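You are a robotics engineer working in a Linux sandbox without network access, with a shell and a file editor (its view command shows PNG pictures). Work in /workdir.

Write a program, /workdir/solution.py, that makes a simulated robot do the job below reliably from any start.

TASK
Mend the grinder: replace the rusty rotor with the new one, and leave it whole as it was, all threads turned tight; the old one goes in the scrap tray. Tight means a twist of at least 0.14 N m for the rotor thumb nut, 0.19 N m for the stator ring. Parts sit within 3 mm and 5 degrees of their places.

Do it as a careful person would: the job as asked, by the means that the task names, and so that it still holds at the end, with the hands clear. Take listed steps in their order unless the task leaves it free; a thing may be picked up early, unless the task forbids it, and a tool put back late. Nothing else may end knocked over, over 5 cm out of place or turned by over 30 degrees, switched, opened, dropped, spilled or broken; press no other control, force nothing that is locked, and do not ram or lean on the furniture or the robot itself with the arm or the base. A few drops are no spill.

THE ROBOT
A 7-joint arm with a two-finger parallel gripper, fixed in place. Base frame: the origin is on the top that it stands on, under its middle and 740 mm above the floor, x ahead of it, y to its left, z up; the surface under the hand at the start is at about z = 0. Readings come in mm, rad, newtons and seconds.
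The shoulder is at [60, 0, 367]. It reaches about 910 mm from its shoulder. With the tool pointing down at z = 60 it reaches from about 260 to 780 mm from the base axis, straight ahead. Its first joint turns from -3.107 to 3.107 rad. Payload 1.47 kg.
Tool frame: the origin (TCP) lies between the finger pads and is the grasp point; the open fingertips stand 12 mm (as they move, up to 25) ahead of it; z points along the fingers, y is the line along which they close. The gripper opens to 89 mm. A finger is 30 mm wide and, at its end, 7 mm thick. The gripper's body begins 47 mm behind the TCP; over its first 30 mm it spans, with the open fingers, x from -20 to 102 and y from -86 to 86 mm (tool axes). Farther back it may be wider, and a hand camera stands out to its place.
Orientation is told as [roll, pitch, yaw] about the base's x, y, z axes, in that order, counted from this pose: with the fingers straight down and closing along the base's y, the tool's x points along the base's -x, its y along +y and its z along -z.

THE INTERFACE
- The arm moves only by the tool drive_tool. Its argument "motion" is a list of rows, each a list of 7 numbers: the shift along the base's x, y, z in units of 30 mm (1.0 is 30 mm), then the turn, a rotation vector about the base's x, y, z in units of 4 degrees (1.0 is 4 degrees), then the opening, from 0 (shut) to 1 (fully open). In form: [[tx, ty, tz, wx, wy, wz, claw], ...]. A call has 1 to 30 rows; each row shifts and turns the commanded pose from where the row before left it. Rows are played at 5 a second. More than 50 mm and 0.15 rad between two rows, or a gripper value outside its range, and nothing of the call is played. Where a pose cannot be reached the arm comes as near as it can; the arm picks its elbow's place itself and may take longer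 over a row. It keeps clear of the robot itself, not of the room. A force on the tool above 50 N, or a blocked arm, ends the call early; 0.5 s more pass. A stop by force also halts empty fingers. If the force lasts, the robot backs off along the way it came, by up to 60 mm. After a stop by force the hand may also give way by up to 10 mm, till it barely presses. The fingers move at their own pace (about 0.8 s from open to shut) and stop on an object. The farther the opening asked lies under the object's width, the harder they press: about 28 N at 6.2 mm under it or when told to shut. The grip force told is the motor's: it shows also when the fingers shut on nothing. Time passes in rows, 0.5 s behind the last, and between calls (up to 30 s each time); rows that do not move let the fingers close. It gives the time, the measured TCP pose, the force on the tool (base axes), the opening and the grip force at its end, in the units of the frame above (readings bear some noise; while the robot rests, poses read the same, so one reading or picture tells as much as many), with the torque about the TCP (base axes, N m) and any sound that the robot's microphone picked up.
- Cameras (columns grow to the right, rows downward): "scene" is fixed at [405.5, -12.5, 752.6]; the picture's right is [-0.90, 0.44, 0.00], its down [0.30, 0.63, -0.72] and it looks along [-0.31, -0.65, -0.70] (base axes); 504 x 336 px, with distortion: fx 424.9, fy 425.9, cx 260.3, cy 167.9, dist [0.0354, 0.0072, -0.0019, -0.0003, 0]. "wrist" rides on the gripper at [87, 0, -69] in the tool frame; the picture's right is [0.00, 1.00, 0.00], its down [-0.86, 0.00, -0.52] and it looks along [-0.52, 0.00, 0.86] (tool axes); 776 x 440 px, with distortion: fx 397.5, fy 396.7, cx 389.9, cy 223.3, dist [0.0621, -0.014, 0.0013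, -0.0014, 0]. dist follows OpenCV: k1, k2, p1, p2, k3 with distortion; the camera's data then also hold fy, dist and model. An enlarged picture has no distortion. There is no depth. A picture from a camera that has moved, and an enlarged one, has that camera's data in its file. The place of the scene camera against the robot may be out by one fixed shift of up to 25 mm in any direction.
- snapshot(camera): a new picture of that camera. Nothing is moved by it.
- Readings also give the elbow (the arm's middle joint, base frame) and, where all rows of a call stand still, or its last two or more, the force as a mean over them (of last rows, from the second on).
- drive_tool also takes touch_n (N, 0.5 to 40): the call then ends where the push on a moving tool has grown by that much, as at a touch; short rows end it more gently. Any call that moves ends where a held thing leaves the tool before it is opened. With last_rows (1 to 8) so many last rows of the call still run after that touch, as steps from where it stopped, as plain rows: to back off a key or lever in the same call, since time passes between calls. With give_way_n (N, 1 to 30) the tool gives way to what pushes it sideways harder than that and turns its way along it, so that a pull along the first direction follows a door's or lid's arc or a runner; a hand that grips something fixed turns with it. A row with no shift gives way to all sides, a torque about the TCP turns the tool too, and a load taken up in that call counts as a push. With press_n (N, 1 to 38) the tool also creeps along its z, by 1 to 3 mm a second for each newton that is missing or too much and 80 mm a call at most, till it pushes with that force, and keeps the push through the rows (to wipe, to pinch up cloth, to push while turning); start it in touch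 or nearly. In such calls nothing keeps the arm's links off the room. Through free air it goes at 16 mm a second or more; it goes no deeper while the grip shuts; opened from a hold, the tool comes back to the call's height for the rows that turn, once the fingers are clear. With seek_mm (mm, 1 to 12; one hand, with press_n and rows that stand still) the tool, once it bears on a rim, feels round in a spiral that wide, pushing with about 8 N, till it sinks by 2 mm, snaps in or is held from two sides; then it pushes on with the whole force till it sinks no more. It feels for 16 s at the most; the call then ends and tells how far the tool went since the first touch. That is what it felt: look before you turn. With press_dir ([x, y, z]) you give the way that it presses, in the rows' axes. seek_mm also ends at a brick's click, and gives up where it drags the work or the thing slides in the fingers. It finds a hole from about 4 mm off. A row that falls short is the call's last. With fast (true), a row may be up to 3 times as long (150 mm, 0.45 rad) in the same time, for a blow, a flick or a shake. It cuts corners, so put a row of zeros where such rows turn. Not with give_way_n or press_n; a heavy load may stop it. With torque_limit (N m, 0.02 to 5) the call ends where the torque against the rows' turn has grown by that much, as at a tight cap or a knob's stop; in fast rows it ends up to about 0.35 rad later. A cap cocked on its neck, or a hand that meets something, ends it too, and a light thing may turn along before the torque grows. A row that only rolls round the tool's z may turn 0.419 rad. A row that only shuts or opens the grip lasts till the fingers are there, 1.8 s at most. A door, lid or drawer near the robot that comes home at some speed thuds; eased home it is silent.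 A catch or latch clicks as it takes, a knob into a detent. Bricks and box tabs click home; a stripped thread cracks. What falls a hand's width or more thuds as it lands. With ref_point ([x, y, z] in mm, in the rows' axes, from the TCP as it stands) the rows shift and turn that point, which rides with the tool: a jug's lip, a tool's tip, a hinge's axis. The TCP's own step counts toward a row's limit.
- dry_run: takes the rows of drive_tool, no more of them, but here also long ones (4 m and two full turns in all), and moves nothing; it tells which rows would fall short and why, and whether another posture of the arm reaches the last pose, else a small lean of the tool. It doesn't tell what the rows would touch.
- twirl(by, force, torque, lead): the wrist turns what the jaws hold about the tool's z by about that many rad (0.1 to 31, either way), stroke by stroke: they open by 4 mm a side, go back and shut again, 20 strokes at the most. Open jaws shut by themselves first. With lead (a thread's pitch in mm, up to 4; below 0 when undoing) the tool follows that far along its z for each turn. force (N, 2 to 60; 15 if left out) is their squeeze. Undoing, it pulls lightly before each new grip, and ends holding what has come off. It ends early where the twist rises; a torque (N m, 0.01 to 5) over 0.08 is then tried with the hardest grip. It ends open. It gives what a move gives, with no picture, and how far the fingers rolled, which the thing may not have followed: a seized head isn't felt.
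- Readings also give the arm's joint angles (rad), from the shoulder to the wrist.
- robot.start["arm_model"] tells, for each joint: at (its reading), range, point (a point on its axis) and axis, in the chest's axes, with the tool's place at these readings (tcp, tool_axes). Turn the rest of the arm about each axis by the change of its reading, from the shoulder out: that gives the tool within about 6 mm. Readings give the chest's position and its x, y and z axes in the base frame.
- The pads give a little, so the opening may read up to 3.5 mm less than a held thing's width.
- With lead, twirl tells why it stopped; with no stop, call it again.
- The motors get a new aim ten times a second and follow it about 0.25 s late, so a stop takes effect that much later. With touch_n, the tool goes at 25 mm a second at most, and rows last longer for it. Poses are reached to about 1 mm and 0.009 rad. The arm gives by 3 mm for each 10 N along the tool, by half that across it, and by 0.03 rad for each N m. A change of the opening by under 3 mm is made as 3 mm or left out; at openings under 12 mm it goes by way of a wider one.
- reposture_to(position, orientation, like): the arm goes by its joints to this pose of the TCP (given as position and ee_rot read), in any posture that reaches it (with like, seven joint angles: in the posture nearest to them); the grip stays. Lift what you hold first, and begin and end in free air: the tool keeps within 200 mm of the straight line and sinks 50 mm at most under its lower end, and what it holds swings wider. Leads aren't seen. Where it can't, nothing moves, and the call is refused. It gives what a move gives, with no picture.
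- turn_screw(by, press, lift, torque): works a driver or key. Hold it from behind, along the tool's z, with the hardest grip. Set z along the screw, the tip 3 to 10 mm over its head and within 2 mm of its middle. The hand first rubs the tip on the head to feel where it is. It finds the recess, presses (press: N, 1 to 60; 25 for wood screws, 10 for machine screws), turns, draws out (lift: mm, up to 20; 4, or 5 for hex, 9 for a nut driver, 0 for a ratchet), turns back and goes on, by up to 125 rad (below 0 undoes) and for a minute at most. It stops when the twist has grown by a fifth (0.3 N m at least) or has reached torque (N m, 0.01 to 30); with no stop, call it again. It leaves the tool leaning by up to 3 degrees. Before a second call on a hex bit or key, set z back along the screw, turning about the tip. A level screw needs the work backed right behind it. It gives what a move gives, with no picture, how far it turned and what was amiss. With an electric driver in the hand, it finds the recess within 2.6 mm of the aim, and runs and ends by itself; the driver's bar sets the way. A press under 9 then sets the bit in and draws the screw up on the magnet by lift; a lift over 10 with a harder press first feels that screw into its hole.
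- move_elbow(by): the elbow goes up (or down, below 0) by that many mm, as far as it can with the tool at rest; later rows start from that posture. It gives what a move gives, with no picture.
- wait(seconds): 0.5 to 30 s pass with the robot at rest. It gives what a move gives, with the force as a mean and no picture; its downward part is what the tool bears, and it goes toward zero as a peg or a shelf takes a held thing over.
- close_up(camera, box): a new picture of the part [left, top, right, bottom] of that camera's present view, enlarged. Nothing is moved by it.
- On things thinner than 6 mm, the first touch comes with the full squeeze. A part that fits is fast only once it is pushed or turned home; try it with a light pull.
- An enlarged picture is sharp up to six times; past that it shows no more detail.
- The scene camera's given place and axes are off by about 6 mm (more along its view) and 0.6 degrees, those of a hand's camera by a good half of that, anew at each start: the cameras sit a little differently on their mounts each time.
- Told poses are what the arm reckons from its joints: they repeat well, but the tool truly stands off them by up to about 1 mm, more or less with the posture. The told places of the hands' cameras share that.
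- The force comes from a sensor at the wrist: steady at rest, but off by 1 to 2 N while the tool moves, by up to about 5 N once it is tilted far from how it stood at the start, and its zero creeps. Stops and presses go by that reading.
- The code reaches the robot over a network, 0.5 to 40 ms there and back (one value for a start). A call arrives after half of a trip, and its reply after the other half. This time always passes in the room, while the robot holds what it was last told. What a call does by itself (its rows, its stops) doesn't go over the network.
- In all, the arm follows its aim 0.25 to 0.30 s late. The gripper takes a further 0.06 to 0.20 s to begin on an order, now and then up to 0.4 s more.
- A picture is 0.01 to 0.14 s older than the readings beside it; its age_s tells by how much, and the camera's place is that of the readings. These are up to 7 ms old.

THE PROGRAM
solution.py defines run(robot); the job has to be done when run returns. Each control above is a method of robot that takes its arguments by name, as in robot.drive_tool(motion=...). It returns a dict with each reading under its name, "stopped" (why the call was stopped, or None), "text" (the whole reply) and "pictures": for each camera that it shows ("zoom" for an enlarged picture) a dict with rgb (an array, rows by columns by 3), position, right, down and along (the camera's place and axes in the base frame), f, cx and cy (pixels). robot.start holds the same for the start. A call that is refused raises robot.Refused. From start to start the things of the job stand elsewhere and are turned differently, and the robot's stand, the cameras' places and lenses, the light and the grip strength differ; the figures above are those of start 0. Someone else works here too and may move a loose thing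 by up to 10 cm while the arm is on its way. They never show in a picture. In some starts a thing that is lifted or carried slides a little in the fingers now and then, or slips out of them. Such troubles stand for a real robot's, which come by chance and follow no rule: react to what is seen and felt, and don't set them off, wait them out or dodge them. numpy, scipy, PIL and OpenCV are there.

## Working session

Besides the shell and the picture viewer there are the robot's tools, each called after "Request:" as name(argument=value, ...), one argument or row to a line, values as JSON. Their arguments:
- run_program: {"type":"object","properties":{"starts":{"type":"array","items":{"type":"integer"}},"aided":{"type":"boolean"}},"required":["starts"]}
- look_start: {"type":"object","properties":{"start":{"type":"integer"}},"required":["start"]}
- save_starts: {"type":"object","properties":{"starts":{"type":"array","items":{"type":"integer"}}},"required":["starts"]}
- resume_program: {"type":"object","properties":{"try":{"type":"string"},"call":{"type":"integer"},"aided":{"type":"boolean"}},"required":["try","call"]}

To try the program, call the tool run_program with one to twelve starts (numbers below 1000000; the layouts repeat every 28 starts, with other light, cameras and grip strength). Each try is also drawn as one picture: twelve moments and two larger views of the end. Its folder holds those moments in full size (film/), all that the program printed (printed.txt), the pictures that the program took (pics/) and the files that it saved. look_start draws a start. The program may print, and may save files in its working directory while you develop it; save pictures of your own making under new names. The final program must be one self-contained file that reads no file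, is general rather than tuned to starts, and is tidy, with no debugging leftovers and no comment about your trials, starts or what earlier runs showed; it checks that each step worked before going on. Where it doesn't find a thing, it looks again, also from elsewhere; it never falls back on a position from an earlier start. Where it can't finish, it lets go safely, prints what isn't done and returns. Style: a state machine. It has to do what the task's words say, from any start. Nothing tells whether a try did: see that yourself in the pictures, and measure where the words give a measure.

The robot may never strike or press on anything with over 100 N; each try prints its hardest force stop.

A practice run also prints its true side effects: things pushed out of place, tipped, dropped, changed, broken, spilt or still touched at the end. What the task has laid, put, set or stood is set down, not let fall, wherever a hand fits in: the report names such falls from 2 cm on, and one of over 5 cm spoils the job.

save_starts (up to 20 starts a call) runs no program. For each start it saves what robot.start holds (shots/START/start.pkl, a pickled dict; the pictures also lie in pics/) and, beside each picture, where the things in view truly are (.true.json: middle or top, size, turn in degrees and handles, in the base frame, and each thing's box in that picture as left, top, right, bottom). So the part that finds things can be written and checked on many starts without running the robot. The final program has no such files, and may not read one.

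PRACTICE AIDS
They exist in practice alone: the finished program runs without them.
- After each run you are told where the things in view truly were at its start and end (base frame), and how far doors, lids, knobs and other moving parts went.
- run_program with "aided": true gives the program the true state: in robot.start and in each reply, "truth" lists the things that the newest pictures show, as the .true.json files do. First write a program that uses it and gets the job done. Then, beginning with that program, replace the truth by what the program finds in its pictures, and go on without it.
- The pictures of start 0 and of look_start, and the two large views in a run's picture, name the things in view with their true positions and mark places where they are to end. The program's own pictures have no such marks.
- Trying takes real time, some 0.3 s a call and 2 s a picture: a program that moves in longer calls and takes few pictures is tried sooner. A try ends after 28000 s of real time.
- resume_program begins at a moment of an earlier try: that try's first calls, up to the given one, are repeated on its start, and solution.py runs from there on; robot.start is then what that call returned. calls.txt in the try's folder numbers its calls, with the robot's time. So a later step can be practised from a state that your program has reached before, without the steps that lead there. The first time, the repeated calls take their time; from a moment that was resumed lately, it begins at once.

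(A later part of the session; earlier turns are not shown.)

```bash
cd /workdir && sed -n 520,980p dev/main.py
```

```text
        shift, turn = aim - self.aim, 0.0 if heading is None else heading - self.heading
        count = int(np.ceil(max(1, np.linalg.norm(shift) / step, abs(turn) / rate)))
        shares = np.minimum(np.arange(1, count + rest + 1) / count, 1)
        return self.play([(self.aim + s * shift, self.heading + s * turn, self.lean) for s in shares], **limits)

    def move_z(self, z, **options):
        return self.move(at(self.aim, z), **options)

    def rise_to(self, z, **options):
        """Goes up with the tool turned as it is, as far as the joints allow that."""
        for _ in range(8):
            with suppress(OutOfReach):
                return self.move(self.within_reach(at(self.aim, z), self.heading, self.lean), **options)
        raise Fault('the hand does not get up')

    def settle(self, aim, heading=None, **options):
        """Comes to rest at `aim` in free air, and makes up for what the commanded place has drifted."""
        self.move(aim, heading, rest=1, **options)
        if np.linalg.norm(self.position - aim) > 1.1:
            self.aim = self.position
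            self.move(aim, rest=1)

    def arc(self, aim, heading, lean, step):
        """The poses from the present one to the given one, on an arc round the shoulder."""
        here = np.array([apart(self.aim, self.shoulder), self.bearing(self.aim), self.aim[2], self.heading, self.lean])
        there = np.array([apart(aim, self.shoulder), self.bearing(aim), aim[2], heading, lean])
        way = there - here
        length = np.linalg.norm([way[0], way[1] * max(here[0], there[0]), way[2]])
        count = int(np.ceil(max(1, length / step, np.hypot(way[3], way[4]) / 0.13)))
        stops = np.linspace(here, there, count + 1)
        return [(at(self.shoulder[:2] + r * unit(b), z), h, tilt) for r, b, z, h, tilt in stops]

    def swing(self, aim, heading, lean):
        self.follow(self.arc(aim, heading, lean, 45)[1:])

    def follow(self, poses):
        self.play([(self.within_reach(*pose), *pose[1:]) for pose in poses])

    def raise_elbow(self, slack=0.7):
        """Long wrist rolls and strong leans let the elbow sink to one side; this brings it up again."""
        if abs(self.now['joint angles'][2]) > slack:
            self.now = self.robot.move_elbow(by=200)

    def unwind(self):
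        """Brings the arm back to its usual posture, high over the table."""
        bearing = self.bearing(self.aim)
        with suppress(Fault):
            self.rise_to(max(self.aim[2], 380))
        if self.position[2] < 300:
            raise Fault('the hand is too low for a change of posture')
        self.now = self.robot.reposture_to(position=at(self.shoulder[:2] + 500 * unit(bearing), 380).tolist(),
                                           orientation=[0, 0, float(wrap(bearing + np.pi))],
                                           like=[float(bearing), 0.1, 0, 1.6, 0, 1.3, 0])
        self.heading = bearing
        self.adopt_measured_pose()

    def travel(self, aim, heading, lean=0.0):
        """Swings the empty hand to a pose, and sees to it that the arm keeps its usual posture."""
        for _ in range(2):
            if self.twisted:
                self.unwind()
            self.raise_elbow()
            self.swing(aim, heading, lean)
            if not self.twisted:
                break

    def set_opening(self, opening):
        self.opening = opening
        self.move(self.aim)


def hand_outline(opening):
    """Points on those sides of the fingers, the gripper's body and the wrist that may face down, in the tool frame."""
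    fingers = [(x, side * (opening / 2 + y), z) for x in (-15, 15) for side in (-1, 1)
               for y, z in ((0, FINGER_AHEAD), (8, FINGER_AHEAD), (14, 0), (22, -20), (35, -35))]
    body = [(x, y, -47) for x in np.linspace(-20, 102, 7) for y in np.linspace(-86, 86, 9)]
    camera = [(115, y, -77) for y in (-50, 0, 50)]
    wrist = [(x, y, z) for z in np.linspace(-77, -300, 7) for x, y in ((-55, 0), (-40, -40), (-40, 40))]
    wrist += [(0, y, z) for z in (-210, -255, -300) for y in (-120, -80, 80, 120)]
    return np.array(fingers + body + camera + wrist, float)


# ---------------------------------------------------------------- the job

class Job:
    """The state machine. Each state is a method that returns the next state."""

    def __init__(self, robot):
        self.robot, self.arm = robot, Arm(robot)
        self.parts = self.lid, self.hopper, self.ring, self.nut, self.old_rotor, self.new_rotor = grinder_parts()
        covers = [self.lid, self.hopper, self.ring, self.nut]
        self.steps = ([(part, 'board') for part in covers] + [(self.old_rotor, 'tray')]
                      + [(part, 'grinder') for part in [self.new_rotor] + covers[::-1]])
        self.mount = np.zeros(6)
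        self.camera_offset = np.zeros(3)    # between the told places of the wrist camera and of the tool
        self.views = []
        self.axis = self.frame = self.tray = self.board = None
        self.leaflet = Leaflet()
        self.rows = [45, -110]  # v of the rows of places in which a lost part is sought
        self.hold = None        # the held part's foot in the tool frame
        self.width = 0.0        # what the fingers should read while they hold it
        self.tipped = None      # if it is held tipped: its tilt, and the turn from its top to the camera's side
        self.top_way = 0.0      # where the top of the part that was put down tipped last pointed
        self.faults = 0         # of the present step: how often something went wrong,
        self.missed = []        # where the part was sought or reached for in vain,
        self.spots = []         # where it was to be put down,
        self.headings = []      # and the headings with which the hand did not get it when it had fallen

    def run(self):
        state = self.find_grinder
        try:
            while state:
                try:
                    state = state()
                except (Fault, self.robot.Refused) as fault:
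                    state = self.after_fault(fault)
        except Stuck as reason:
            self.give_up(reason)

    @property
    def part(self):
        return self.steps[0][0]

    # ------------------------------------------------------------ what stands where

    def to_base(self, uv):
        return self.axis + np.asarray(uv, float) @ self.frame

    def to_grinder(self, points):
        return (np.asarray(points)[..., :2] - self.axis) @ self.frame.T

    def on_axis(self, part):
        return part.foot is not None and apart(part.foot, self.axis) < 12

    def place_of(self, part, view):
        """Where the part stands: on the grinder, in the tray or on the board."""
        if self.on_axis(part):
            return 'grinder'
        return 'tray' if self.floor_shows(view, PALE_RED, part.foot, part.radius + np.array([4, 8])) else 'board'

    def standing(self):
        return [part for part in self.parts if part.foot is not None and (self.hold is None or part is not self.part)]

    def others(self):
        return [part for part in self.standing() if part is not self.part]

    def column_top(self, parts=None):
        """The top of the spindle and of these parts on it; of all standing parts, if none are given."""
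        tops = [part.foot[2] + part.height for part in parts or self.standing() if self.on_axis(part)]
        return max([SPINDLE_TOP] + tops)

    def gaps(self, points):
        """How far points are beside and above each of the things that stand about, but for the part in work."""
        uv = self.to_grinder(points)
        blocks = [  # the points as seen from its middle, half sizes, radius of the corners, top
            (uv - (0, 56), (60, 114), 0, PLATE_Z + 2),
            (uv - (0, 115), (40, 60), 0, MOTOR_TOP),
            (uv - (50, 115), (15, 25), 0, SWITCH_TOP),
            (uv - (-55, -22), (22, 12), 0, FLANGE_TOP),
            (uv, (0, 0), 45, FLANGE_TOP),
            (uv, (0, 0), 30, self.column_top()),
            (uv - self.to_grinder(self.tray), (57, 57), 0, TRAY_TOP),
            (uv - self.to_grinder((0, 0)), (0, 0), 200, ROBOT_FOOT_TOP)]
        blocks += [(self.leaflet.offsets(uv) - (0, 90 + top / 2), (self.leaflet.half_width, 120), 0, top)
                   for top in LEAFLET_STEPS]
        blocks += [(uv - self.to_grinder(part.foot), (0, 0), r, part.foot[2] + h)
                   for part in self.others() for r, h in part.profile]
        outside = np.array([np.abs(offsets) - half for offsets, half, *_ in blocks])
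        radii, tops = np.array([block[2:] for block in blocks]).T[..., None, None]
        beside = np.linalg.norm(np.maximum(outside, 0), axis=-1) + np.minimum(outside.max(-1), 0) - radii
        return beside, points[..., 2] - tops

    def clearance(self, outlines):
        """For each outline, its least distance from the things that stand about."""
        return np.maximum(*self.gaps(outlines)).min((0, 2))

    def best_heading(self, foot, wanted, lean, askew=0.0):
        """A heading near the wanted one that leaves the open hand room at the part in work, and how much room.

        With `askew` there has to be room also for the hand turned by that much.
        """
        rolls = np.arange(-2.8, 2.81, 0.1)
        if lean:    # a slight lean is for reaching out; a strong one goes to the side, where the wrist stays high
            rolls = np.zeros(1) if lean < 1 else rolls[np.abs(np.abs(rolls) - 1.5) < 0.55]
        headings = self.arm.bearing(foot) - rolls
        outline = hand_outline(self.part.opening if self.hold is None else self.width + 20)
        outline -= self.nominal_hold(lean)
        room = np.min([self.clearance(np.array([foot + outline @ tool_axes(h + turn, lean).T for h in headings]))
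                       for turn in {0, askew}], 0)
        if lean > 1:
            room[[self.arm.reach(60, lean, roll) < apart(foot, self.arm.shoulder) + 25 for roll in rolls]] = -np.inf
        best = np.argmax(np.minimum(room, 22) + 5 * np.minimum(room, 5) - 4 * np.abs(headings - wanted))
        return headings[best], room[best]

    def nominal_hold(self, lean):
        """The foot of the part in work in the tool frame, so that the fingertips stay above it."""
        height = self.part.grip + 15 * np.sin(lean) - FINGER_AHEAD * (1 - np.cos(lean))
        return tool_axes(0, lean).T @ [12 * np.sin(lean), 0, -height]

    def parking_spot(self, leans, askew=0.0):
        """A bare spot of the board near the grinder, and a heading and a lean with which the hand has room there."""
        plan, bare = self.board
        inside = cv2.distanceTransform(bare.astype(np.uint8), cv2.DIST_L2, 5) * apart(plan[0, 0], plan[0, 1])
        spots, inside = plan[::4, ::4].reshape(-1, 2), inside[::4, ::4].ravel()
        distance = apart(spots, self.arm.shoulder)
        others = np.min([apart(spots, part.foot) for part in self.standing()], 0)
        near, far = 390 if leans[0] < 1 else 490, self.arm.reach(220) - 10
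        radius = self.part.radius
        usable = (inside > radius - 4) & (others > radius + 36) & (distance > near - 90) & (distance < far)
        cramped = (inside <= radius + 5) | (others <= 75) | (distance <= near - 60)
        cost = (apart(spots, self.axis) / 10 + np.maximum(50 - inside, 0) + np.maximum(105 - others, 0) / 2
                + np.maximum(near - distance, 0) / 5 + sum(40 * (apart(spots, tried) < 40) for tried in self.spots))
        cost += 200 * cramped
        for other in self.others():     # a part is better not carried over another one
            cost += 12 * (off_line(other.foot, self.axis, spots) < radius + other.radius + 10)
        for end in (self.tray, self.new_rotor.foot):
            cost += 12 * (off_line(spots, self.axis, end) < radius + self.new_rotor.radius + 10)
        wanted, best, best_cost = self.arm.heading - askew, None, np.inf
        for index, lean in product(np.flatnonzero(usable)[np.argsort(cost[usable])], leans):
            if cost[index] >= best_cost:
                break
            foot = at(spots[index], BOARD_Z)
            heading, room = self.best_heading(foot, wanted, lean, askew)
            total = cost[index] + 3 * max(20 - room, 0) + 15 * abs(wanted - heading) + 200 * (leans[0] - lean)
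            if room > 5 and total < best_cost:
                best, best_cost = (foot, heading, lean), total
        if best is None:
            raise Stuck('there is no room on the board')
        self.spots.append(best[0])
        return best

    def floor_at(self, xy):
        """The height of what a loose part would stand on there."""
        uv, (plan, bare) = self.to_grinder(xy), self.board
        cells = np.clip((xy[..., :2] - plan[0, 0]) / apart(plan[0, 0], plan[0, 1]), 0, len(plan) - 1).astype(int)
        on_plate = (np.abs(uv - (0, 56)) < (60, 114)).all(-1)
        in_tray = np.abs(uv - self.to_grinder(self.tray)).max(-1) < 50
        on_board = filled(without_specks(bare, 7))[cells[..., 0], cells[..., 1]]
        return np.select([on_plate, in_tray, on_board], [PLATE_Z, TRAY_Z, BOARD_Z], TABLE_Z)

    def resting_places(self, middle, reach):
        """Points round `middle` on which a fallen part may lie: those of the free floor, and those on the grinder."""
        plan = grid(middle, int(reach / 5), 5.0).reshape(-1, 2)
        plan = plan[apart(plan, middle) < reach]
        floor = np.c_[plan, self.floor_at(plan)]
        free = np.all([apart(plan, part.foot) > part.radius + 8 for part in self.others()], 0)
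        heights = np.arange(self.column_top(self.others()), FLANGE_TOP - 1, -9)[:6]
        return (floor[free & (self.clearance(floor[:, None] + [0, 0, 35]) > 0)],
                np.vstack([at(plan[apart(plan, self.axis) < 42], z) for z in heights]))

    # ------------------------------------------------------------ moving and looking

    def over_leaflet(self, *places):
        """If one of the places is behind the board, the TCP's height at which the gripper's body clears the leaflet."""
        return LEAFLET_STEPS[-1] - 40 if self.to_grinder(places)[:, 1].max() > BACK_OF_BOARD else 0.0

    def fly(self, aim, heading, lean=0.0):
        """Takes the empty hand to a pose, over everything on the board."""
        arm = self.arm
        cruise = max(max(self.column_top(), MOTOR_TOP) + FINGER_AHEAD + 22, self.over_leaflet(arm.aim, aim))
        if apart(aim, arm.aim) < 15 and abs(heading - arm.heading) < 0.2:
            cruise = min(cruise, aim[2])
        if arm.aim[2] < cruise - 1:
            arm.rise_to(cruise)
        arm.travel(at(aim, max(cruise, aim[2])), heading, lean)
        arm.settle(arm.within_reach(aim, heading, lean))

    def carry(self, aim, heading, lean=0.0):
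        """Takes the held part to above that pose, as low as the things on the way allow."""
        arm, part = self.arm, self.part
        poses = arm.arc(at(aim, arm.aim[2]), heading, lean, 22)
        rim = self.hold + at(part.radius * unit(np.arange(12) * np.pi / 6), 0)
        outline = np.vstack([hand_outline(self.width), rim])
        points = np.array([at(place, 0) + outline @ tool_axes(*turn).T for place, *turn in poses])
        beside, above = self.gaps(points)
        least = np.maximum(np.where(beside < 15, 13 - above, 0).max(0), BOARD_Z + 28 - points[..., 2]).max(1)
        least = np.minimum(np.maximum.accumulate(least), np.maximum.accumulate(least[::-1])[::-1])
        way, z = [], arm.aim[2]
        for start, end, level in zip(poses, poses[1:], np.maximum(least[:-1], least[1:])):
            if abs(level - z) > 10:
                way += [(at(start[0], s), *start[1:]) for s in np.linspace(z, level, int(abs(level - z) / 40) + 2)]
                way += way[-1:] * (level > z).item()
            way.append((at(end[0], z := level), *end[1:]))
        arm.follow(way + way[-1:])

    def look(self):
        picture = self.robot.snapshot(camera='wrist')['pictures']['wrist']
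        return View(dict(picture, position=picture['position'] - self.camera_offset), self.mount)

    def look_from(self, aim, roll=0.0):
        """A picture from a pose near `aim`; the hand leans to see what lies beyond its reach."""
        lean = 0.0 if roll else min(self.arm.lean_for(aim), 0.5)
        self.fly(aim, self.arm.bearing(aim) - roll, lean)
        return self.look()

    def views_round(self, place, z):
        """Pictures of a place from three sides."""
        for roll in (0.0, 1.6, -1.6):
            yield self.look_from(at(place[:2] + (z - 125) * 0.4 * unit(self.arm.bearing(place) - roll), z), roll)

    def board_views(self):
        """Pictures along the board, from high up."""
        across = np.arctan2(*self.frame[1, ::-1])
        for u, side in ((170, -1), (-170, -1), (-100, 1), (100, 1), (300, -1), (-300, -1)):
            aim = self.to_base((u, 45 + 75 * side))
            roll = np.clip(wrap(self.arm.bearing(aim) - across - (side < 0) * np.pi), -2.4, 2.4)
            yield self.look_from(at(aim, 300), roll + 0.01)

    def find_tray(self, view):
        """The middle of the red tray, if all of it shows."""
        plan = grid(self.axis, 160, 3.0)
        red = filled(largest_patch(view.shows(RED, at(plan, TRAY_TOP - 8))))
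        whole = view.colours(at(plan, TRAY_TOP - 8))[1][cv2.dilate(red.astype(np.uint8), np.ones((5, 5))) > 0].all()
        return plan[red].mean(0) if whole and red.sum() * 9 > 95 ** 2 else None

    def floor_shows(self, view, colour, foot, radii):
        """Whether the floor has that colour at these distances from a foot, on the camera's side of it."""
        ways = unit(self.arm.heading + np.linspace(-1.4, 1.4, 15))[:, None]
        return view.shows(colour, at(foot[:2] + ways * np.array(radii)[:, None], foot[2])).mean() > 0.75

    def expect_part(self, view, reach):
        """The foot of the part in work, which should stand within `reach` of where it was left."""
        foot = view.find(self.part, (self.part.foot, reach))
        if foot is None:
            raise Fault(f'the {self.part.name} is not where it was left')
        return foot

    def held(self):
        return self.arm.opening == 0 and abs(self.arm.now['grip_width'] - self.width) < 4

    def close_on(self, width, slack=0.0):
        """Shuts the fingers and checks that they hold something of that width, give or take `slack`."""
        self.arm.set_opening(0)
        self.width = float(np.clip(self.arm.now['grip_width'], width - slack, width + slack))
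        if not self.held():
            raise Fault(f'the fingers missed the {self.part.name}')

    def reach_round(self, aim, top, width, slack=0.0):
        """Lowers the open fingers round the part, whose top is at that height, and closes them."""
        arm = self.arm
        arm.move(at(aim, top + FINGER_AHEAD + 12))
        if arm.move(aim, step=6, rest=1, touch_n=5):
            if arm.position[2] > aim[2] + 5:
                raise Fault(f'the fingers met something on their way round the {self.part.name}')
            arm.move_z(arm.position[2] + 1.5)
        self.close_on(width, slack)
        self.hold = tool_axes(arm.heading, arm.lean).T @ (self.part.foot - arm.aim)

    def check_hold(self):
        """Takes a picture, measures in it how the part sits in the fingers, and returns it."""
        view, arm = self.look(), self.arm
        foot = view.measure(self.part.flanks or self.part.circles, arm.position + arm.axes @ self.hold)
        if foot is not None:
            hold = arm.axes.T @ (foot - arm.position)
            if abs(hold[1]) < 1.5:
                self.hold = hold * [1, 0, 1]
        return view

    def held_foot(self):
        return self.arm.aim + tool_axes(self.arm.heading, self.arm.lean) @ self.hold

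    def aim_for(self, foot, heading, lean=0.0):
        """Where the TCP has to be for the held part to stand at `foot`."""
        return foot - tool_axes(heading, lean) @ self.hold

    def let_go(self, gap=20):
        """Opens the fingers and draws them off the part."""
        arm, part = self.arm, self.part
        if self.hold is not None:
            part.foot = self.held_foot()
            part.turned += arm.heading
        self.hold = self.tipped = None
        arm.set_opening(max(arm.opening, self.width + gap))
        if arm.aim[2] < 220:
            arm.rise_to(arm.aim[2] + 45, step=20)

    # ------------------------------------------------------------ states: getting to know the place

    def find_grinder(self):
        """Looks for the lid: first where the scene camera shows the grinder, then all round the robot."""
        arm = self.arm
        if abs(arm.now['joint angles'][2]) > 0.4:
            arm.unwind()
        arm.rise_to(max(arm.aim[2], 340))
        middle = spot_grinder(View(self.robot.snapshot(camera='scene')['pictures']['scene']))
        places = [arm.shoulder[:2] + 560 * unit(bearing) for bearing in np.arange(-1.6, 1.7, 0.4)]
        for place in ([] if middle is None else [middle] * 2) + places:
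            aim = arm.within_reach(at(place, 330))
            roll = 0.0 if abs(arm.roll) > 1 and apart(aim, arm.aim) < 5 else np.copysign(STROKE, arm.roll)
            arm.travel(aim, arm.bearing(aim) - roll)
            arm.move(aim)
            for foot in (view := self.look()).candidates(self.lid.circles, at(aim, self.lid.seat), 220, 0.5):
                if view.resembles(self.lid, foot):
                    self.axis = foot[:2]
                    return self.calibrate_camera
        raise Stuck('the grinder was not found')

    def calibrate_camera(self):
        """Sees the lid from all sides, which tells how the wrist camera sits and where the spindle is."""
        arm, side = self.arm, np.copysign(1, self.arm.roll)
        views, feet, offsets = [], [], []
        self.camera_offset = np.zeros(3)
        for roll, z, shift in ((2.4, 225, (0, 0)), (1.2, 320, (-30, 50)), (0.0, 225, (-25, -45)),
                               (-1.2, 290, (-35, 45)), (-2.4, 225, (0, 0))):
            heading = arm.bearing(self.axis) - side * roll
            aim = arm.within_reach(at(self.axis + shift @ unit(heading + np.array([0, np.pi / 2])), z))
            arm.travel(aim, heading)
            arm.move(aim)
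            view = View(self.look().picture)
            offsets.append(view.eye - arm.position - arm.axes @ CAMERA)
            for foot in view.candidates(self.lid.circles, at(self.axis, self.lid.seat), 30, 0.4)[:1]:
                views.append(view)
                feet.append(foot)
        if len(views) < 4:
            raise Fault('the lid does not show from all sides')
        self.mount, foot, error = calibrate(views, self.lid, feet)
        if error > 0.5:
            raise Fault('the views of the lid do not agree')
        self.camera_offset = at(np.mean(offsets, 0), 0)
        self.axis = foot[:2] - self.camera_offset[:2]
        self.views = views
        for part in self.parts[:-1]:
            part.foot = at(self.axis, part.seat)

        def plate_match(yaw):
            self.frame = unit(yaw + np.array([0, np.pi / 2]))
            inside, outside = (at(self.to_base([[(s * u, v) for v in range(-50, 170, 5)] for s in (-1, 1)]), PLATE_Z)
                               for u in (56, 65))
            return sum(view.shows(BLUE, inside).sum() + view.shows(GREEN, outside).sum() for view in views)

        plate_match(max(np.radians(np.arange(360)), key=plate_match))
        return self.survey

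    def survey(self):
        """Maps the bare board and finds the tray and the new rotor."""
        plan = grid(self.axis, 110, 4.0)
        bare = np.any([view.shows(GREEN, at(plan, BOARD_Z)) for view in self.views], 0)
        for count, view in enumerate(self.board_views(), 1):
            bare |= view.shows(GREEN, at(plan, BOARD_Z))
            if self.tray is None:
                self.tray = self.find_tray(view)
            if self.new_rotor.foot is None:
                self.new_rotor.foot = view.find(self.new_rotor, (at(self.arm.aim, BOARD_Z), 260))
            if count > 1 and self.tray is not None and self.new_rotor.foot is not None:
                self.board = plan, cv2.morphologyEx(bare.astype(np.uint8), cv2.MORPH_CLOSE, np.ones((2, 2))) > 0
                return self.begin_step
        raise Stuck('the scrap tray was not found' if self.tray is None else 'the new rotor was not found')

    # ------------------------------------------------------------ states: taking a part

    def begin_step(self):
        """A step is a part and where it has to go."""
        if not self.steps:
            return self.finish
        return self.look_at_tray if self.steps[0][1] == 'tray' else self.locate

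    def look_at_tray(self):
        """Measures the tray's place anew, while the hand is still empty."""
        tray = self.find_tray(self.look_from(at(self.tray, 250)))
        if tray is None:
            tray = next((t for t in map(self.find_tray, self.board_views()) if t is not None), None)
```

```bash
cd /workdir && sed -n 980,1410p dev/main.py
```

```text
            tray = next((t for t in map(self.find_tray, self.board_views()) if t is not None), None)
        if tray is None:
            raise Stuck('the scrap tray was not found')
        self.tray = tray
        return self.locate

    def lean_to_reach(self):
        """The lean that the hand needs at the part in work; 0 if it gets there upright."""
        arm, part = self.arm, self.part
        return arm.lean_for(at(part.foot, 150)) + 0.05 if arm.lean_for(part.foot + [0, 0, part.grip]) else 0.0

    def locate(self):
        """Stands the hand over the part and measures its place."""
        arm, part = self.arm, self.part
        for _ in range(3):
            lean = self.lean_to_reach()
            if self.on_axis(part):
                heading = arm.bearing(self.axis) - (STROKE if part.pitch else 0.0)
            else:
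                wanted = arm.bearing(self.axis) + (STROKE if part.pitch else wrap(part.turned))
                heading = self.best_heading(part.foot, wanted, lean)[0]
            arm.opening = part.opening
            self.fly(part.foot + [0, 0, part.viewed_from], heading, lean)
            view = self.look()
            foot = self.expect_part(view, 30)
            shift, part.foot = apart(foot, part.foot), foot
            if self.steps[0][1] == 'tray' == self.place_of(part, view):
                return self.check_step
            if shift < 6:
                if foot[2] == part.seat:
                    self.axis = foot[:2]
                return self.grasp
        raise Fault(f'the {part.name} is not where it seemed to be')

    def misses_at(self, foot):
        """How often the part in work was not to be had at that place."""
        return sum(np.linalg.norm(foot - spot) < 10 for spot in self.missed)

    def find_standing(self, views, place):
        """The foot of the part in work, if two views agree that it stands on the grinder or near that place."""
        part, sightings = self.part, []
        areas = [(at(self.axis, part.seat + rise), 12) for rise in range(0, 13, 2)]
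        for area in areas + [(at(place, z), 200) for z in (TABLE_Z, BOARD_Z, TRAY_Z, PLATE_Z)]:
            feet = [foot for view in views if (foot := view.find(part, area)) is not None]
            sightings += [(apart(one, other), (one + other) / 2) for one, other in combinations(feet, 2)]
        for spread, foot in sorted(sightings, key=lambda sighting: sighting[0]):
            on_grinder = foot[2] > PLATE_Z
            missed = self.misses_at(foot) > on_grinder
            taken = not on_grinder and any(apart(foot, other.foot) < 25 for other in self.others())
            if spread < 6 and not missed and not taken and not self.leaflet.covers(self.to_grinder(foot)):
                return foot if on_grinder else at(foot, self.floor_at(foot))
        return None

    def least_likeness(self, pose):
        """Steel hardly stands out from the bare table, so there a fainter sight of the part is worth one try."""
        faint = self.floor_at(pose) == TABLE_Z and all(apart(pose, spot) > 15 for spot in self.missed)
        return self.part.likeness - 0.07 * faint

    def find_fallen(self, views, place):
        """The pose in which the part in work lies near that place, checked from close by, or None."""
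        part = self.part
        guesses = [best_pose(views, part, resting_poses(part, points), self.axis)
                   for points in self.resting_places(place, 170)]
        for score, guess in sorted(guesses, key=lambda guess: -guess[0]):
            if score and score > self.least_likeness(guess) - 0.09:
                near = at(grid(guess, 3, 5.0).reshape(-1, 2), guess[2] - part.underside(guess[5]))
                z = max(self.column_top(self.others()), guess[2] + part.underside(-guess[5])) + 50
                views = list(self.views_round(guess, max(z, self.over_leaflet(guess[:3]))))
                score, pose = best_pose(views, part, np.vstack([guess, resting_poses(part, near)]), self.axis)
                if score and score > self.least_likeness(pose):
                    return pose
                self.arm.rise_to(250)
        return None

    def search(self):
        """Looks for the part from high up: round the place where it was last, then along the board and beside it."""
        part, (plan, bare) = self.part, self.board
        u, v = self.to_grinder(part.foot)
        along = sorted((-270, -90, 90, 270), key=lambda other: abs(other - u))
        self.arm.rise_to(250)
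        for place in self.to_base([(u, min(v, BACK_OF_BOARD))] + [(x, row) for row in self.rows for x in along]):
            views = list(self.views_round(place, 250))
            bare |= np.any([view.shows(GREEN, at(plan, BOARD_Z)) for view in views], 0)
            if (foot := self.find_standing(views, place)) is not None:
                part.foot = foot
                return self.locate
            if (pose := self.find_fallen(views, place)) is not None:
                return partial(self.take_fallen, pose)
        if BACK_OF_BOARD not in self.rows:
            return self.measure_leaflet
        if not self.missed:
            raise Stuck(f'the {part.name} was not found')
        self.missed = []
        return self.search

    def measure_leaflet(self):
        """Finds the leaflet's foot, a long straight edge on the table, so that the search can go on in front of it."""
        plan = grid((0, 300), 200, 2.0)
        edges, counts = 0, 1
        for place in self.to_base([(-130, BACK_OF_BOARD), (130, BACK_OF_BOARD)]):
            for view in self.views_round(place, 280):
                rgb, seen = view.colours(at(self.to_base(plan), TABLE_Z))
                edges, counts = edges - edge_field(rgb).real * seen, counts + seen
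        edges *= (self.floor_at(self.to_base(plan - (0, 20))) == TABLE_Z) / counts     # not the board's own edge
        feet = np.array(list(product(range(-150, 151, 10), range(210, 340, 2), np.arange(-0.42, 0.43, 0.015))))
        lines = feet[:, None, :2] + unit(feet[:, 2:]) * LEAFLET_WIDTH * np.linspace(-0.5, 0.5, 40)[:, None]
        scores = edges[tuple(np.rint((lines - plan[0, 0]) / 2).astype(int).T)].mean(0)
        if scores.max() > 0.35:
            u, v, turn = feet[scores.argmax()]
            self.leaflet = Leaflet((u, v - 5), turn, LEAFLET_WIDTH / 2 + 30)
        self.rows.insert(0, BACK_OF_BOARD)
        return self.search

    def grips(self, pose, lean):
        """The ways to take the part in that pose from above. A leaning hand has only one heading."""
        part, bearing, upright = self.part, self.arm.bearing(pose), pose[5] > 0.75
        yaw, slope = np.arctan2(pose[4], pose[3]), np.hypot(*pose[3:5])
        height, rise, width = part.waist, 8, 2 * part.radius
        if upright:
            height, rise, width = part.grip - FINGER_AHEAD, FINGER_AHEAD + 15 * slope, part.width
        across = pose[:3] + pose[3:] * (height - part.height / 2) + [0, 0, rise], width
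        lengthwise = pose[:3] + [0, 0, 8], part.height
        ways, leeway = [(0, 0.0, *across), (1, np.pi, *across)], np.pi / 2 if lean else 0.3
        if slope < 0.25:
            ways, leeway = ways[:1], np.pi
        elif upright:
            ways, leeway = ways + [(1, side * np.pi / 2, *across) for side in (-1, 1)], np.pi / 4
        elif slope > 0.9:
            ways += [(2 if slope > 0.98 else 9, side * np.pi / 2, *lengthwise) for side in (-1, 1)]
        lowest = part.foot[2] + FINGER_AHEAD + 3 + 15 * np.sin(lean)
        highest = pose[2] + part.underside(-pose[5]) + FINGER_AHEAD - 7
        for (cost, askew, middle, width), roll in product(ways, [0.0] if lean else np.linspace(-2.85, 2.85, 58)):
            heading = bearing - roll
            if (off := abs(wrap(heading - yaw - askew))) > leeway:
                continue
            off *= slope >= 0.25
            opening = min(width + 16 + 0.6 * width * off * slope, FULL_OPENING)
            for shift, lift in product((0, -7, 7, -14, 14), (0, 6, 13)):
                aim = at(middle[:2] + shift * unit(heading), max(middle[2], lowest) + lift)
                if shift == lift == 0 or (abs((aim - pose[:3])[:2] @ unit(heading)) < 16 and aim[2] < highest):
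                    extra = 6 * slope * off + abs(roll) / 6 + (abs(shift) + lift) / 3
                    yield Grip(cost + extra, aim, heading, askew, width, opening)

    def best_grip(self, pose, lean):
        """The handiest grip that has room and has not failed before."""
        def cost(grip):
            outline = grip.aim + hand_outline(grip.opening) @ tool_axes(grip.heading, lean).T
            room = self.clearance(outline[None])[0]
            failed = np.sum(np.cos(np.subtract(self.headings, grip.heading)) > 0.9)
            return grip.cost + max(4 - room, 0) + 20 * (room < 0) + 5 * failed

        return min(self.grips(pose, lean), key=cost)

    def take_fallen(self, pose):
        """Grips a part that has fallen: across its axis, with the camera at its top end, if there is room."""
        arm, part = self.arm, self.part
        if part is self.nut and pose[5] < 0.75 and pose[3:] @ (*unit(self.top_way), 3) < 0:     # its ends look alike
            pose[3:] *= -1
        part.foot = at(pose, max(pose[2] - part.underside(pose[5]), self.floor_at(pose)))
        if self.steps[0][1] == 'tray' and self.floor_at(pose) == TRAY_Z > part.foot[2] - 5:
            return self.end_step
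        self.note(f'the {part.name} does not stand up')
        if pose[5] > 0.99 and part.foot[2] < self.floor_at(pose) + 4 and not self.misses_at(part.foot):
            part.foot[2] = self.floor_at(pose)
            return self.locate
        lean, top = self.lean_to_reach(), pose[2] + part.underside(-pose[5])
        grip = self.best_grip(pose, lean)
        self.headings.append(grip.heading)
        arm.opening = grip.opening
        self.fly(at(grip.aim, max(top + 70, self.column_top() + 45)), grip.heading, lean)
        self.reach_round(grip.aim, top + 5, grip.width, slack=grip.width / 4)
        self.tipped = np.arccos(pose[5]) + lean, grip.askew if abs(self.width - grip.width) < 4 else np.pi
        self.draw_up()
        self.headings = []
        return self.stand_up

    def stand_up(self):
        """Leans the hand till the tipped part is nearly upright, and lets it settle on the board.

        A part that is held the wrong way for that is laid down where there is room to take it anew.
        """
        arm, part, (tilt, askew) = self.arm, self.part, self.tipped
        leans = [0.0] if askew or tilt < 0.3 else np.minimum(tilt, [1.3 if part.radius > 25 else 1.2, 1.05])
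        foot, heading, lean = self.parking_spot(leans, askew)
        aim, bearing = foot - tool_axes(heading, lean) @ self.nominal_hold(lean), arm.bearing(foot)
        self.carry(aim, bearing - np.clip(wrap(bearing - heading - askew), -2.8, 2.8))
        while arm.lean < lean:
            arm.raise_elbow(slack=0.25)
            self.carry(aim, heading, min(arm.lean + 0.35, lean))
        if not arm.move_z(BOARD_Z + 15, step=3, touch_n=3) or not self.held():
            raise Fault(f'the {part.name} did not come down on the board')
        self.let_go()
        part.foot, self.top_way = foot, heading
        return self.search

    def grasp(self):
        """Takes the standing part and checks how it sits in the fingers."""
        arm, part = self.arm, self.part
        hold = self.nominal_hold(arm.lean)
        aim = part.foot - tool_axes(arm.heading, arm.lean) @ hold
        self.reach_round(aim, part.foot[2] + part.height, part.width)
        part.turned -= arm.heading
        self.check_hold()
        if abs(self.hold[0] - hold[0]) > 8:
            self.let_go()
            raise Fault(f'the fingers took the {part.name} by its side')
        return self.unscrew if part.pitch and self.on_axis(part) else self.lift

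    def turn(self, angle, rate, **limits):
        """Turns the held part along its thread; above 0 undoes it. Tells whether a limit stopped it."""
        arm, part = self.arm, self.part
        heading, foot = arm.heading, self.held_foot()
        rise = np.array([0, 0, part.pitch / (2 * np.pi)])
        count = int(np.ceil(abs(angle) / min(rate, 1.5 / (abs(self.hold[0]) + 1))))
        turns = np.linspace(0, angle, count + 1)[1:]
        stopped = arm.play([(self.aim_for(foot + t * rise, heading + t), heading + t, 0.0) for t in turns], **limits)
        part.foot = at(self.axis, part.foot[2]) + (arm.heading - heading) * rise
        if not self.held():
            raise Fault(f'the fingers lost the {part.name}')
        return stopped

    def regrip(self, roll):
        """Takes the part on its thread anew, with the wrist at that roll. Tells how much the grip alone twists it."""
        arm, part = self.arm, self.part
        arm.set_opening(part.width + 12)
        arm.raise_elbow()
        self.hold = self.nominal_hold(0.0)
        heading = arm.bearing(self.axis) - roll
        arm.settle(self.aim_for(part.foot, heading), heading, step=1.5, rate=0.41)
        zero = arm.now['ft_torque'][2]
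        self.close_on(part.width)
        return float(np.clip(arm.now['ft_torque'][2] - zero, -0.1, 0.1))

    def comes_free(self):
        """Whether a light pull raises the held part; if not, the hand goes back."""
        arm = self.arm
        aim, z = arm.aim, arm.position[2]
        arm.move_z(aim[2] + 7, step=1.5, touch_n=9)
        if arm.position[2] > z + 4:
            return True
        arm.move(aim)
        return False

    def unscrew(self):
        """Undoes the part stroke by stroke, till a light pull brings it off its thread."""
        arm, part = self.arm, self.part
        thread_end = part.seat + part.thread - 0.5
        while part.foot[2] < thread_end + 2 * part.pitch:
            if part.foot[2] > thread_end and self.comes_free():
                return self.lift
            if arm.roll < 0.5 - STROKE:
                self.regrip(STROKE)
            self.turn(arm.roll + STROKE, 0.41)
        raise Fault(f'the {part.name} does not come off its thread')

    def draw_up(self):
        """Raises the held part gently off what it stands on."""
        arm, part = self.arm, self.part
        clear = self.column_top() + self.hold[2] + 8 if apart(self.held_foot(), self.axis) < 25 else 0
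        if arm.move_z(max(clear, arm.aim[2] + 8), step=5, touch_n=15):
            raise Fault(f'the {part.name} sticks')
        if not self.held():
            raise Fault(f'the fingers lost the {part.name}')

    def lift(self):
        """Raises the part. One that was taken with a leaning hand is first put down nearer by."""
        self.draw_up()
        goal = 'board' if self.arm.lean else self.steps[0][1]
        return {'board': self.park, 'tray': self.scrap, 'grinder': self.install}[goal]

    # ------------------------------------------------------------ states: putting a part down

    def lower(self, z):
        """Lowers the held part till it touches, which should be with the TCP at z. Tells how much higher that was."""
        if not self.arm.move_z(z + 8, step=6, touch_n=5):
            self.arm.move_z(z - 6, step=1.5, touch_n=4)
        if not self.held():
            raise Fault(f'the fingers lost the {self.part.name}')
        return self.arm.position[2] - z

    def park(self):
        """Stands the held part on a bare spot of the board."""
        arm, part = self.arm, self.part
        foot, heading, lean = self.parking_spot([arm.lean])
        self.carry(self.aim_for(foot, heading, lean), heading, lean)
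        free = self.floor_shows(self.check_hold(), GREEN, foot, part.radius + np.array([-2, 2]))
        if not free or abs(self.lower(self.aim_for(foot, heading, lean)[2])) > 5:
            raise Fault(f'the {part.name} did not come down on the board')
        self.let_go()
        part.foot[2] = BOARD_Z
        return self.check_step

    def scrap(self):
        """Sets the held part down in the tray."""
        arm, part = self.arm, self.part
        heading = arm.bearing(self.tray)
        foot = at(self.tray - (20 * unit(heading) if arm.lean_for(at(self.tray, 45)) else 0), TRAY_Z)
        lean = arm.lean_for(at(foot, 45))
        aim = foot + [0, 0, self.hold[2] * np.cos(lean) + part.radius * np.sin(lean)]
        self.carry(aim, heading, lean)
        if not self.floor_shows(self.look(), PALE_RED, foot, (35, 45)) or abs(self.lower(aim[2])) > 8:
            raise Fault(f'the {part.name} did not come down in the tray')
        self.let_go(gap=12)
        part.foot[2] = TRAY_Z
        return self.check_step

    def install(self):
        """Brings the part over the spindle and lowers it to its seat, or to the start of its thread."""
        arm, part = self.arm, self.part
        bearing = arm.bearing(self.axis)
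        roll = -STROKE if part.pitch else np.clip(wrap(bearing + part.turned), -STROKE, STROKE)
        self.carry(self.aim_for(at(self.axis, part.seat), bearing - roll), bearing - roll)
        self.check_hold()
        aim = self.aim_for(at(self.axis, part.seat + part.thread), arm.heading)
        arm.settle(at(aim, self.column_top() + self.hold[2] + 6))
        centred = self.lower(aim[2]) < 1.5 or arm.move(arm.aim, press_n=8, seek_mm=4)
        rise = arm.position[2] - aim[2]
        if part is self.nut and rise < -2.5:
            self.tipped = np.pi, 0.0
            raise Fault(f'the {part.name} is upside down and slides over its thread')
        if abs(rise) > 2.5 or not self.held() or (part.pitch and not centred):
            raise Fault(f'the {part.name} did not go into its place')
        if part.pitch:
            return self.screw_on
        self.let_go()
        part.foot = at(self.axis, part.seat)
        return self.check_step

    def screw_on(self):
        """Runs the part down its thread, slowly at the end, till the twist rises."""
        arm, part = self.arm, self.part
        part.foot = at(self.axis, part.seat + part.thread - 1)
        arm.move_z(part.foot[2] + self.hold[2])
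        done, length = 0.0, 2 * np.pi * (part.thread - 0.5) / part.pitch
        while done < length + 2 * np.pi:
            if arm.roll > STROKE - 0.3:
                if done < 2.5 * STROKE and self.comes_free():
                    break
                self.regrip(-STROKE)
            heading, quick = arm.heading, length - 1.5 - done
            angle = min(STROKE - arm.roll, quick if quick > 0.3 else np.inf)
            stopped = self.turn(-angle, 0.41 if quick > 0.3 else 0.12, torque_limit=1.1 * part.twist)
            done += heading - arm.heading
            part.foot[2] = max(part.foot[2], part.seat)
            if stopped:
                if done < length - np.pi:
                    raise Fault(f'the {part.name} binds on its thread')
                return self.tighten
        raise Fault(f'the {part.name} does not take its thread')

    def tighten(self):
        """Turns the part with a new grip till it resists with more than the twist asked for."""
        part = self.part
        for factor in (1.6, 1.6, 1.25):
            part.foot[2] = part.seat
            twist = self.regrip(-0.5)
            if self.turn(-0.9, 0.04, torque_limit=factor * part.twist - twist):
                self.let_go()
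                part.foot = at(self.axis, part.seat)
                return self.check_step
        raise Fault(f'the {part.name} does not get tight')

    def check_step(self):
        """Looks whether the part stands where it was put."""
        arm, (part, goal) = self.arm, self.steps[0]
        above = at(arm.aim, part.foot[2] + part.viewed_from)
        arm.settle(arm.within_reach(above, arm.heading, arm.lean))
        view = self.look()
        part.foot = foot = self.expect_part(view, 45 if goal == 'tray' else 15)
        if self.place_of(part, view) != goal:
            self.note(f'the {part.name} does not get to the {goal}')
            return self.begin_step
        if goal == 'grinder':
            if apart(foot, self.axis) > 5:
                raise Fault(f'the {part.name} is not seated')
            self.axis = foot[:2]
        return self.end_step

    def end_step(self):
        self.steps.pop(0)
        self.faults, self.missed, self.spots, self.headings = 0, [], [], []
        return self.begin_step

    def finish(self):
        with suppress(Fault):
            self.arm.rise_to(330)
        print('The grinder is whole and tight with its new rotor; the rusty one lies in the scrap tray.')

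    # ------------------------------------------------------------ states: when something goes wrong

    def note(self, fault):
        """Counts a fault of the present step. A held part gets a few more chances to be put down."""
        self.faults += 1
        if self.faults > TRIES + (0 if self.hold is None else 3):
            raise Stuck(fault)

    def after_fault(self, fault):
        self.note(fault)
        return self.find_grinder if self.board is None else self.recover

    def recover(self):
        """Frees the hand, so that the part in work can be taken anew."""
        part = self.part
        if self.hold is None:
            self.missed.append(part.foot)
        if self.hold is None or not self.held():
            self.let_go()
            return self.search
        if part.pitch and apart(self.held_foot(), self.axis) < 5 and not self.comes_free():
            self.let_go()
            part.foot = at(self.axis, np.clip(part.foot[2], part.seat, part.seat + part.thread))
            return self.locate
        self.draw_up()
        return self.park if self.tipped is None else self.stand_up

    def give_up(self, reason):
        """Sets down what the hand holds, draws back and tells what is left to do."""
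        try:
            if self.hold is not None and self.held():
                self.arm.move_z(FINGER_AHEAD, step=3, touch_n=3)
            if self.arm.opening == 0:
                self.let_go()
            self.arm.rise_to(330)
        except (Fault, self.robot.Refused) as fault:
            print(f'The hand could not draw back: {fault}.')
        left = '; '.join(f'{part.name} to the {goal}' for part, goal in self.steps)
        print(f'Not finished: {reason}. Still to do: {left}.')


def run(robot):
    Job(robot).run()
```

```bash
cd /workdir && cat dev/x_behind.py; echo ------; cat dev/x_lean.py; echo -----; cat dev/wrap.py; ls runs | tail -12
```

```text
# practice experiment: the harness puts each part behind the board (lying, but for the lid), and the program fetches it
NM={'hopper lid':'hopper lid','hopper':'grinder hopper','stator ring':'stator ring','thumb nut':'rotor thumb nut','rusty rotor':'rusty rotor','new rotor':'new rotor'}
def PRE(job):
    arm=job.arm; rng=np.random.default_rng(int(abs(arm.position).sum()*10)+SEED)
    job.steps=job.steps[:5]; laid,put=set(),set(); park,scrap,stand_up=job.park,job.scrap,job.stand_up
    def behind():
        part=job.part; put.add(part.name)
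        t=job.robot.T['grinder leaflet']; turn=wrap(np.radians(t['yaw'])-np.arctan2(*job.frame[0,::-1]))
        leaf=Leaflet(job.to_grinder(t['centre'])-96.5*unit(turn+np.pi/2),turn,225); job.leaflet=leaf; r=max(part.radius,part.height/2)
        for _ in range(3000):
            uv=np.array([rng.uniform(-300,300),rng.uniform(190+r,280)]); a,b=leaf.offsets(uv); xy=job.to_base(uv)
            h=arm.bearing(xy)-rng.uniform(-2.5,2.5)
            if not(330<apart(xy,arm.shoulder)<690 and (b<-r-4 or abs(a)>220+r)): continue
            aim=job.aim_for(at(xy,0),h)
            if job.clearance((aim+[0,0,25]+hand_outline(job.width+12)@tool_axes(h,0).T)[None])[0]>3: break
        else:
            job.leaflet=Leaflet(); return None
        job.carry(aim,h); arm.move_z(aim[2]+25,step=8); arm.move_z(aim[2]-2,step=3,touch_n=2); job.let_go(12); arm.rise_to(250); job.look()
        t=job.robot.T[NM[part.name]]; _p('DROP',part.name,'to',job.to_grinder(t['centre']).round(),'tilt',t['tilt'],'leaf',leaf.offsets(job.to_grinder(t['centre'])).round())
        job.leaflet=Leaflet(); job.rows=[45,-110]; job.faults,job.missed,job.spots,job.headings=0,[],[],[]; part.foot=at(job.to_base((uv[0],120)),9)
        return job.measure_leaflet
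    def lay(usual):
        part=job.part
        if part.name in laid or part.name not in WHICH: return usual()
        laid.add(part.name)
        if part is job.lid: return behind() or usual()
        foot,heading,lean=job.parking_spot([1.3 if part.height>40 else 1.2]); aim=foot-tool_axes(heading,lean)@job.nominal_hold(lean); job.spots=[]
        job.carry(aim,heading); job.carry(aim,heading,lean); arm.move_z(24,step=3,touch_n=3); job.let_go(); part.foot=foot
        return job.search
    def up():
        return (job.part.name in laid and job.part.name not in put and behind()) or stand_up()
    job.park=partial(lay,park); job.scrap=partial(lay,scrap); job.stand_up=up
SEED=1; WHICH=list(NM)
------

# practice experiment: the stand-up move with an empty hand, at several spots
def PRE(job):
    arm=job.arm
    def go():
        job.steps=[(job.new_rotor,'board')]; part=job.part; home=part.foot
        job.parts+=(Part('dummy',seat=0,grip=28,width=39,profile=part.profile,circles=part.circles,tilts=(90,),foot=home),)
        job.held=lambda:True; mz=arm.move_z; arm.move_z=lambda z,**k:mz(max(z,45),**k) or True
        for k in range(4):
            job.fly(at(job.to_base((0,-30)),240),arm.bearing(job.axis)); job.hold=job.nominal_hold(0); job.width=39.5; job.tipped=(1.57,0); part.radius=29 if k%2 else 20
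            n=job.robot.n
            try: job.stand_up()
            except (Fault,job.robot.Refused) as f: print('fault',job.robot.n,str(f)[:60]); job.hold=None
            job.spots+=[job.spots[-1]+d for d in grid((0,0),1,40.).reshape(-1,2)@np.eye(2,3)]*3
            arm.rise_to(250)
        job.fly(at(job.axis,300),arm.bearing(job.axis))
    job.begin_step=go
-----


# ======== development wrapper (not part of the final program) ========
import traceback as _tb, time as _time
_LOG=open('log.txt','w')
def _p(*a):
    print(*a,file=_LOG); _LOG.flush()
_STD=('t','position','ee_rot','force','ft_torque','grip_width','grip_force','joint angles','elbow',"joints allow a turn about the tool's z of",'chest position','chest axes','mean force')
class _Log:
    def __init__(s,robot): s._r=robot; s.start=robot.start; s.Refused=robot.Refused; s.n=0; s.T={}; s.note(robot.start); s.last=robot.start; s.rel={}
    def note(s,r):
        for t in r.get('truth',[]): s.T[t['name']]=t
    def __getattr__(s,name):
        def f(**kw):
            s.n+=1
            try: r=getattr(s._r,name)(**kw)
            except s.Refused as e:
                _p('#%d REFUSED'%s.n,e); raise
            old=dict(s.T); s.note(r)
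            if 'position' in r and name!='snapshot':
                s.last=r
                extra=' | '.join(l for l in r['text'].split('\n') if l.split(':')[0] not in _STD).replace("; the commanded pose now lies on the row's line, as far along as the tool got",'').replace('the force on the tool changed by as much as was asked','touch').replace('; the commanded pose is now the measured one',';M')
                _p('#%d %s%s t%.0f'%(s.n,name[:2],len(kw.get('motion',[])) or '',r['t']),r['position'],r['ee_rot'],'F',r.get('mean force',r['force']),'Tz',r['ft_torque'][2],'j',np.round(r['joint angles'],1).tolist(),'w',r['grip_width'],round(r['grip_force']),'E',round(r['elbow'][2]),extra)
            else: _p('#%d %s'%(s.n,name),kw.get('camera',''),r['text'][:90] if name=='dry_run' else '')
            for k,t in s.T.items():
                if 'centre' in t and 'tilt' in t and k in old and (t['centre'],t['tilt'])!=(old[k]['centre'],old[k]['tilt']):
                    _p('      ~',k,t['centre'],'tilt',t['tilt'],'yaw',t['yaw'],'rel',np.round(np.array(t['centre'])-s.last['position'],1).tolist())
            return r
        return f
def _fmt(x):
    if isinstance(x,np.ndarray): return str(np.round(x,2).tolist()) if x.size<9 else 'arr'
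    if isinstance(x,(tuple,list)): return '('+', '.join(map(_fmt,x))+')'
    if isinstance(x,(float,np.floating)): return '%.2f'%x
    if isinstance(x,Part): return x.name
    return getattr(x,'__name__',None) or (str(x) if isinstance(x,(str,int,bool,np.bool_,type(None),Exception)) else '.')
_EV=[]
def _trace(cls,name,enter=False):
    f=getattr(cls,name)
    def g(self,*a,**k):
        if enter: _p('== %s [%s]'%(name,self.steps[0][0].name if self.steps else ''),*map(_fmt,a))
        if name in('after_fault','give_up') and not (a and str(a[0])=='drop'): _EV.append('%s#%d:%s'%(self.steps[0][0].name if self.steps else '',self.robot.n,str(a[0])[:45] if a else name))
        r=f(self,*a,**k)
        if not enter: _p('   .',name,*map(_fmt,a),'->',_fmt(r),_fmt(self.axis) if name=='update_axis' else _fmt(self.hold) if name=='check_hold' else '')
        return r
    g.__name__=name; setattr(cls,name,g)
for _n in STATES.split():
    if hasattr(Job,_n): _trace(Job,_n,True)
for _n in TRACED.split():
    for _c in (Job,View):
        if hasattr(_c,_n) and not (_c is Job and _n in STATES.split()): _trace(_c,_n)
_settle=Arm.settle
def _s(self,aim,*a,**k):
    n=self.robot.n; _settle(self,aim,*a,**k); _p('   . settle',self.robot.n-n,_fmt(self.position-aim))
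Arm.settle=_s
_ft=best_pose
def best_pose(views,part,poses,ax):
    t=_time.time(); r=_ft(views,part,poses,ax); _p('   . best_pose',part.name,len(poses),_fmt(r),'%.1fs'%(_time.time()-t)); return r
import pickle as _pk, zlib as _z, base64 as _b
def _save(job):
    d={k:getattr(job,k) for k in ('mount','camera_offset','axis','frame','tray','hold','width')}
    d['parts']=[(p.foot,p.turned) for p in job.parts]; d['steps']=[(job.parts.index(p),g) for p,g in job.steps]
    d['board']=(job.board[0][110,110],np.packbits(job.board[1])); d['arm']={k:getattr(job.arm,k) for k in ('aim','heading','lean','opening','shoulder')}
    open('states.txt','a').write('%d %s\n'%(job.robot.n,_b.b64encode(_z.compress(_pk.dumps(d))).decode()))
def _load(job,text,n):
    d=_pk.loads(_z.decompress(_b.b64decode(text))); job.robot.n=n
    for p,(f,t) in zip(job.parts,d.pop('parts')): p.foot,p.turned=f,t
    job.steps=[(job.parts[i],g) for i,g in d.pop('steps')]
    m,b=d.pop('board'); job.board=grid(m,110,4.0),np.unpackbits(b)[:221*221].reshape(221,221)>0
    job.arm.__dict__.update(d.pop('arm')); job.arm.turn=attitude(job.arm.heading,job.arm.lean); job.__dict__.update(d)
    job.find_grinder=job.begin_step
_bs=Job.begin_step
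def _bs2(self): _save(self); return _bs(self)
Job.begin_step=_bs2
def run(robot):
    if 'RESUME' in globals() or 'RESUME0' in globals(): robot.start.setdefault('arm_model',{'point':[[60,0,0]]*2})
    robot=_Log(robot); job=Job(robot)
    try:
        if 'RESUME' in globals(): _load(job,*RESUME)
        if 'PRE' in globals(): PRE(job)
        job.run()
    except Exception:
        _p(_tb.format_exc()); print(_tb.format_exc()[-300:])
    _p('MOUNT',job.mount.tolist()); _p('OFFSET',job.camera_offset.tolist()); _p('EVENTS',_EV)
    print('t %.0f'%robot.last['t'],'; '.join(_EV)[:200])
052_start8
053_start236
054_start236
055_start0
055_start16
055_start19
055_start22
055_start24
055_start4
056_start22
056_start24
056_start4
```

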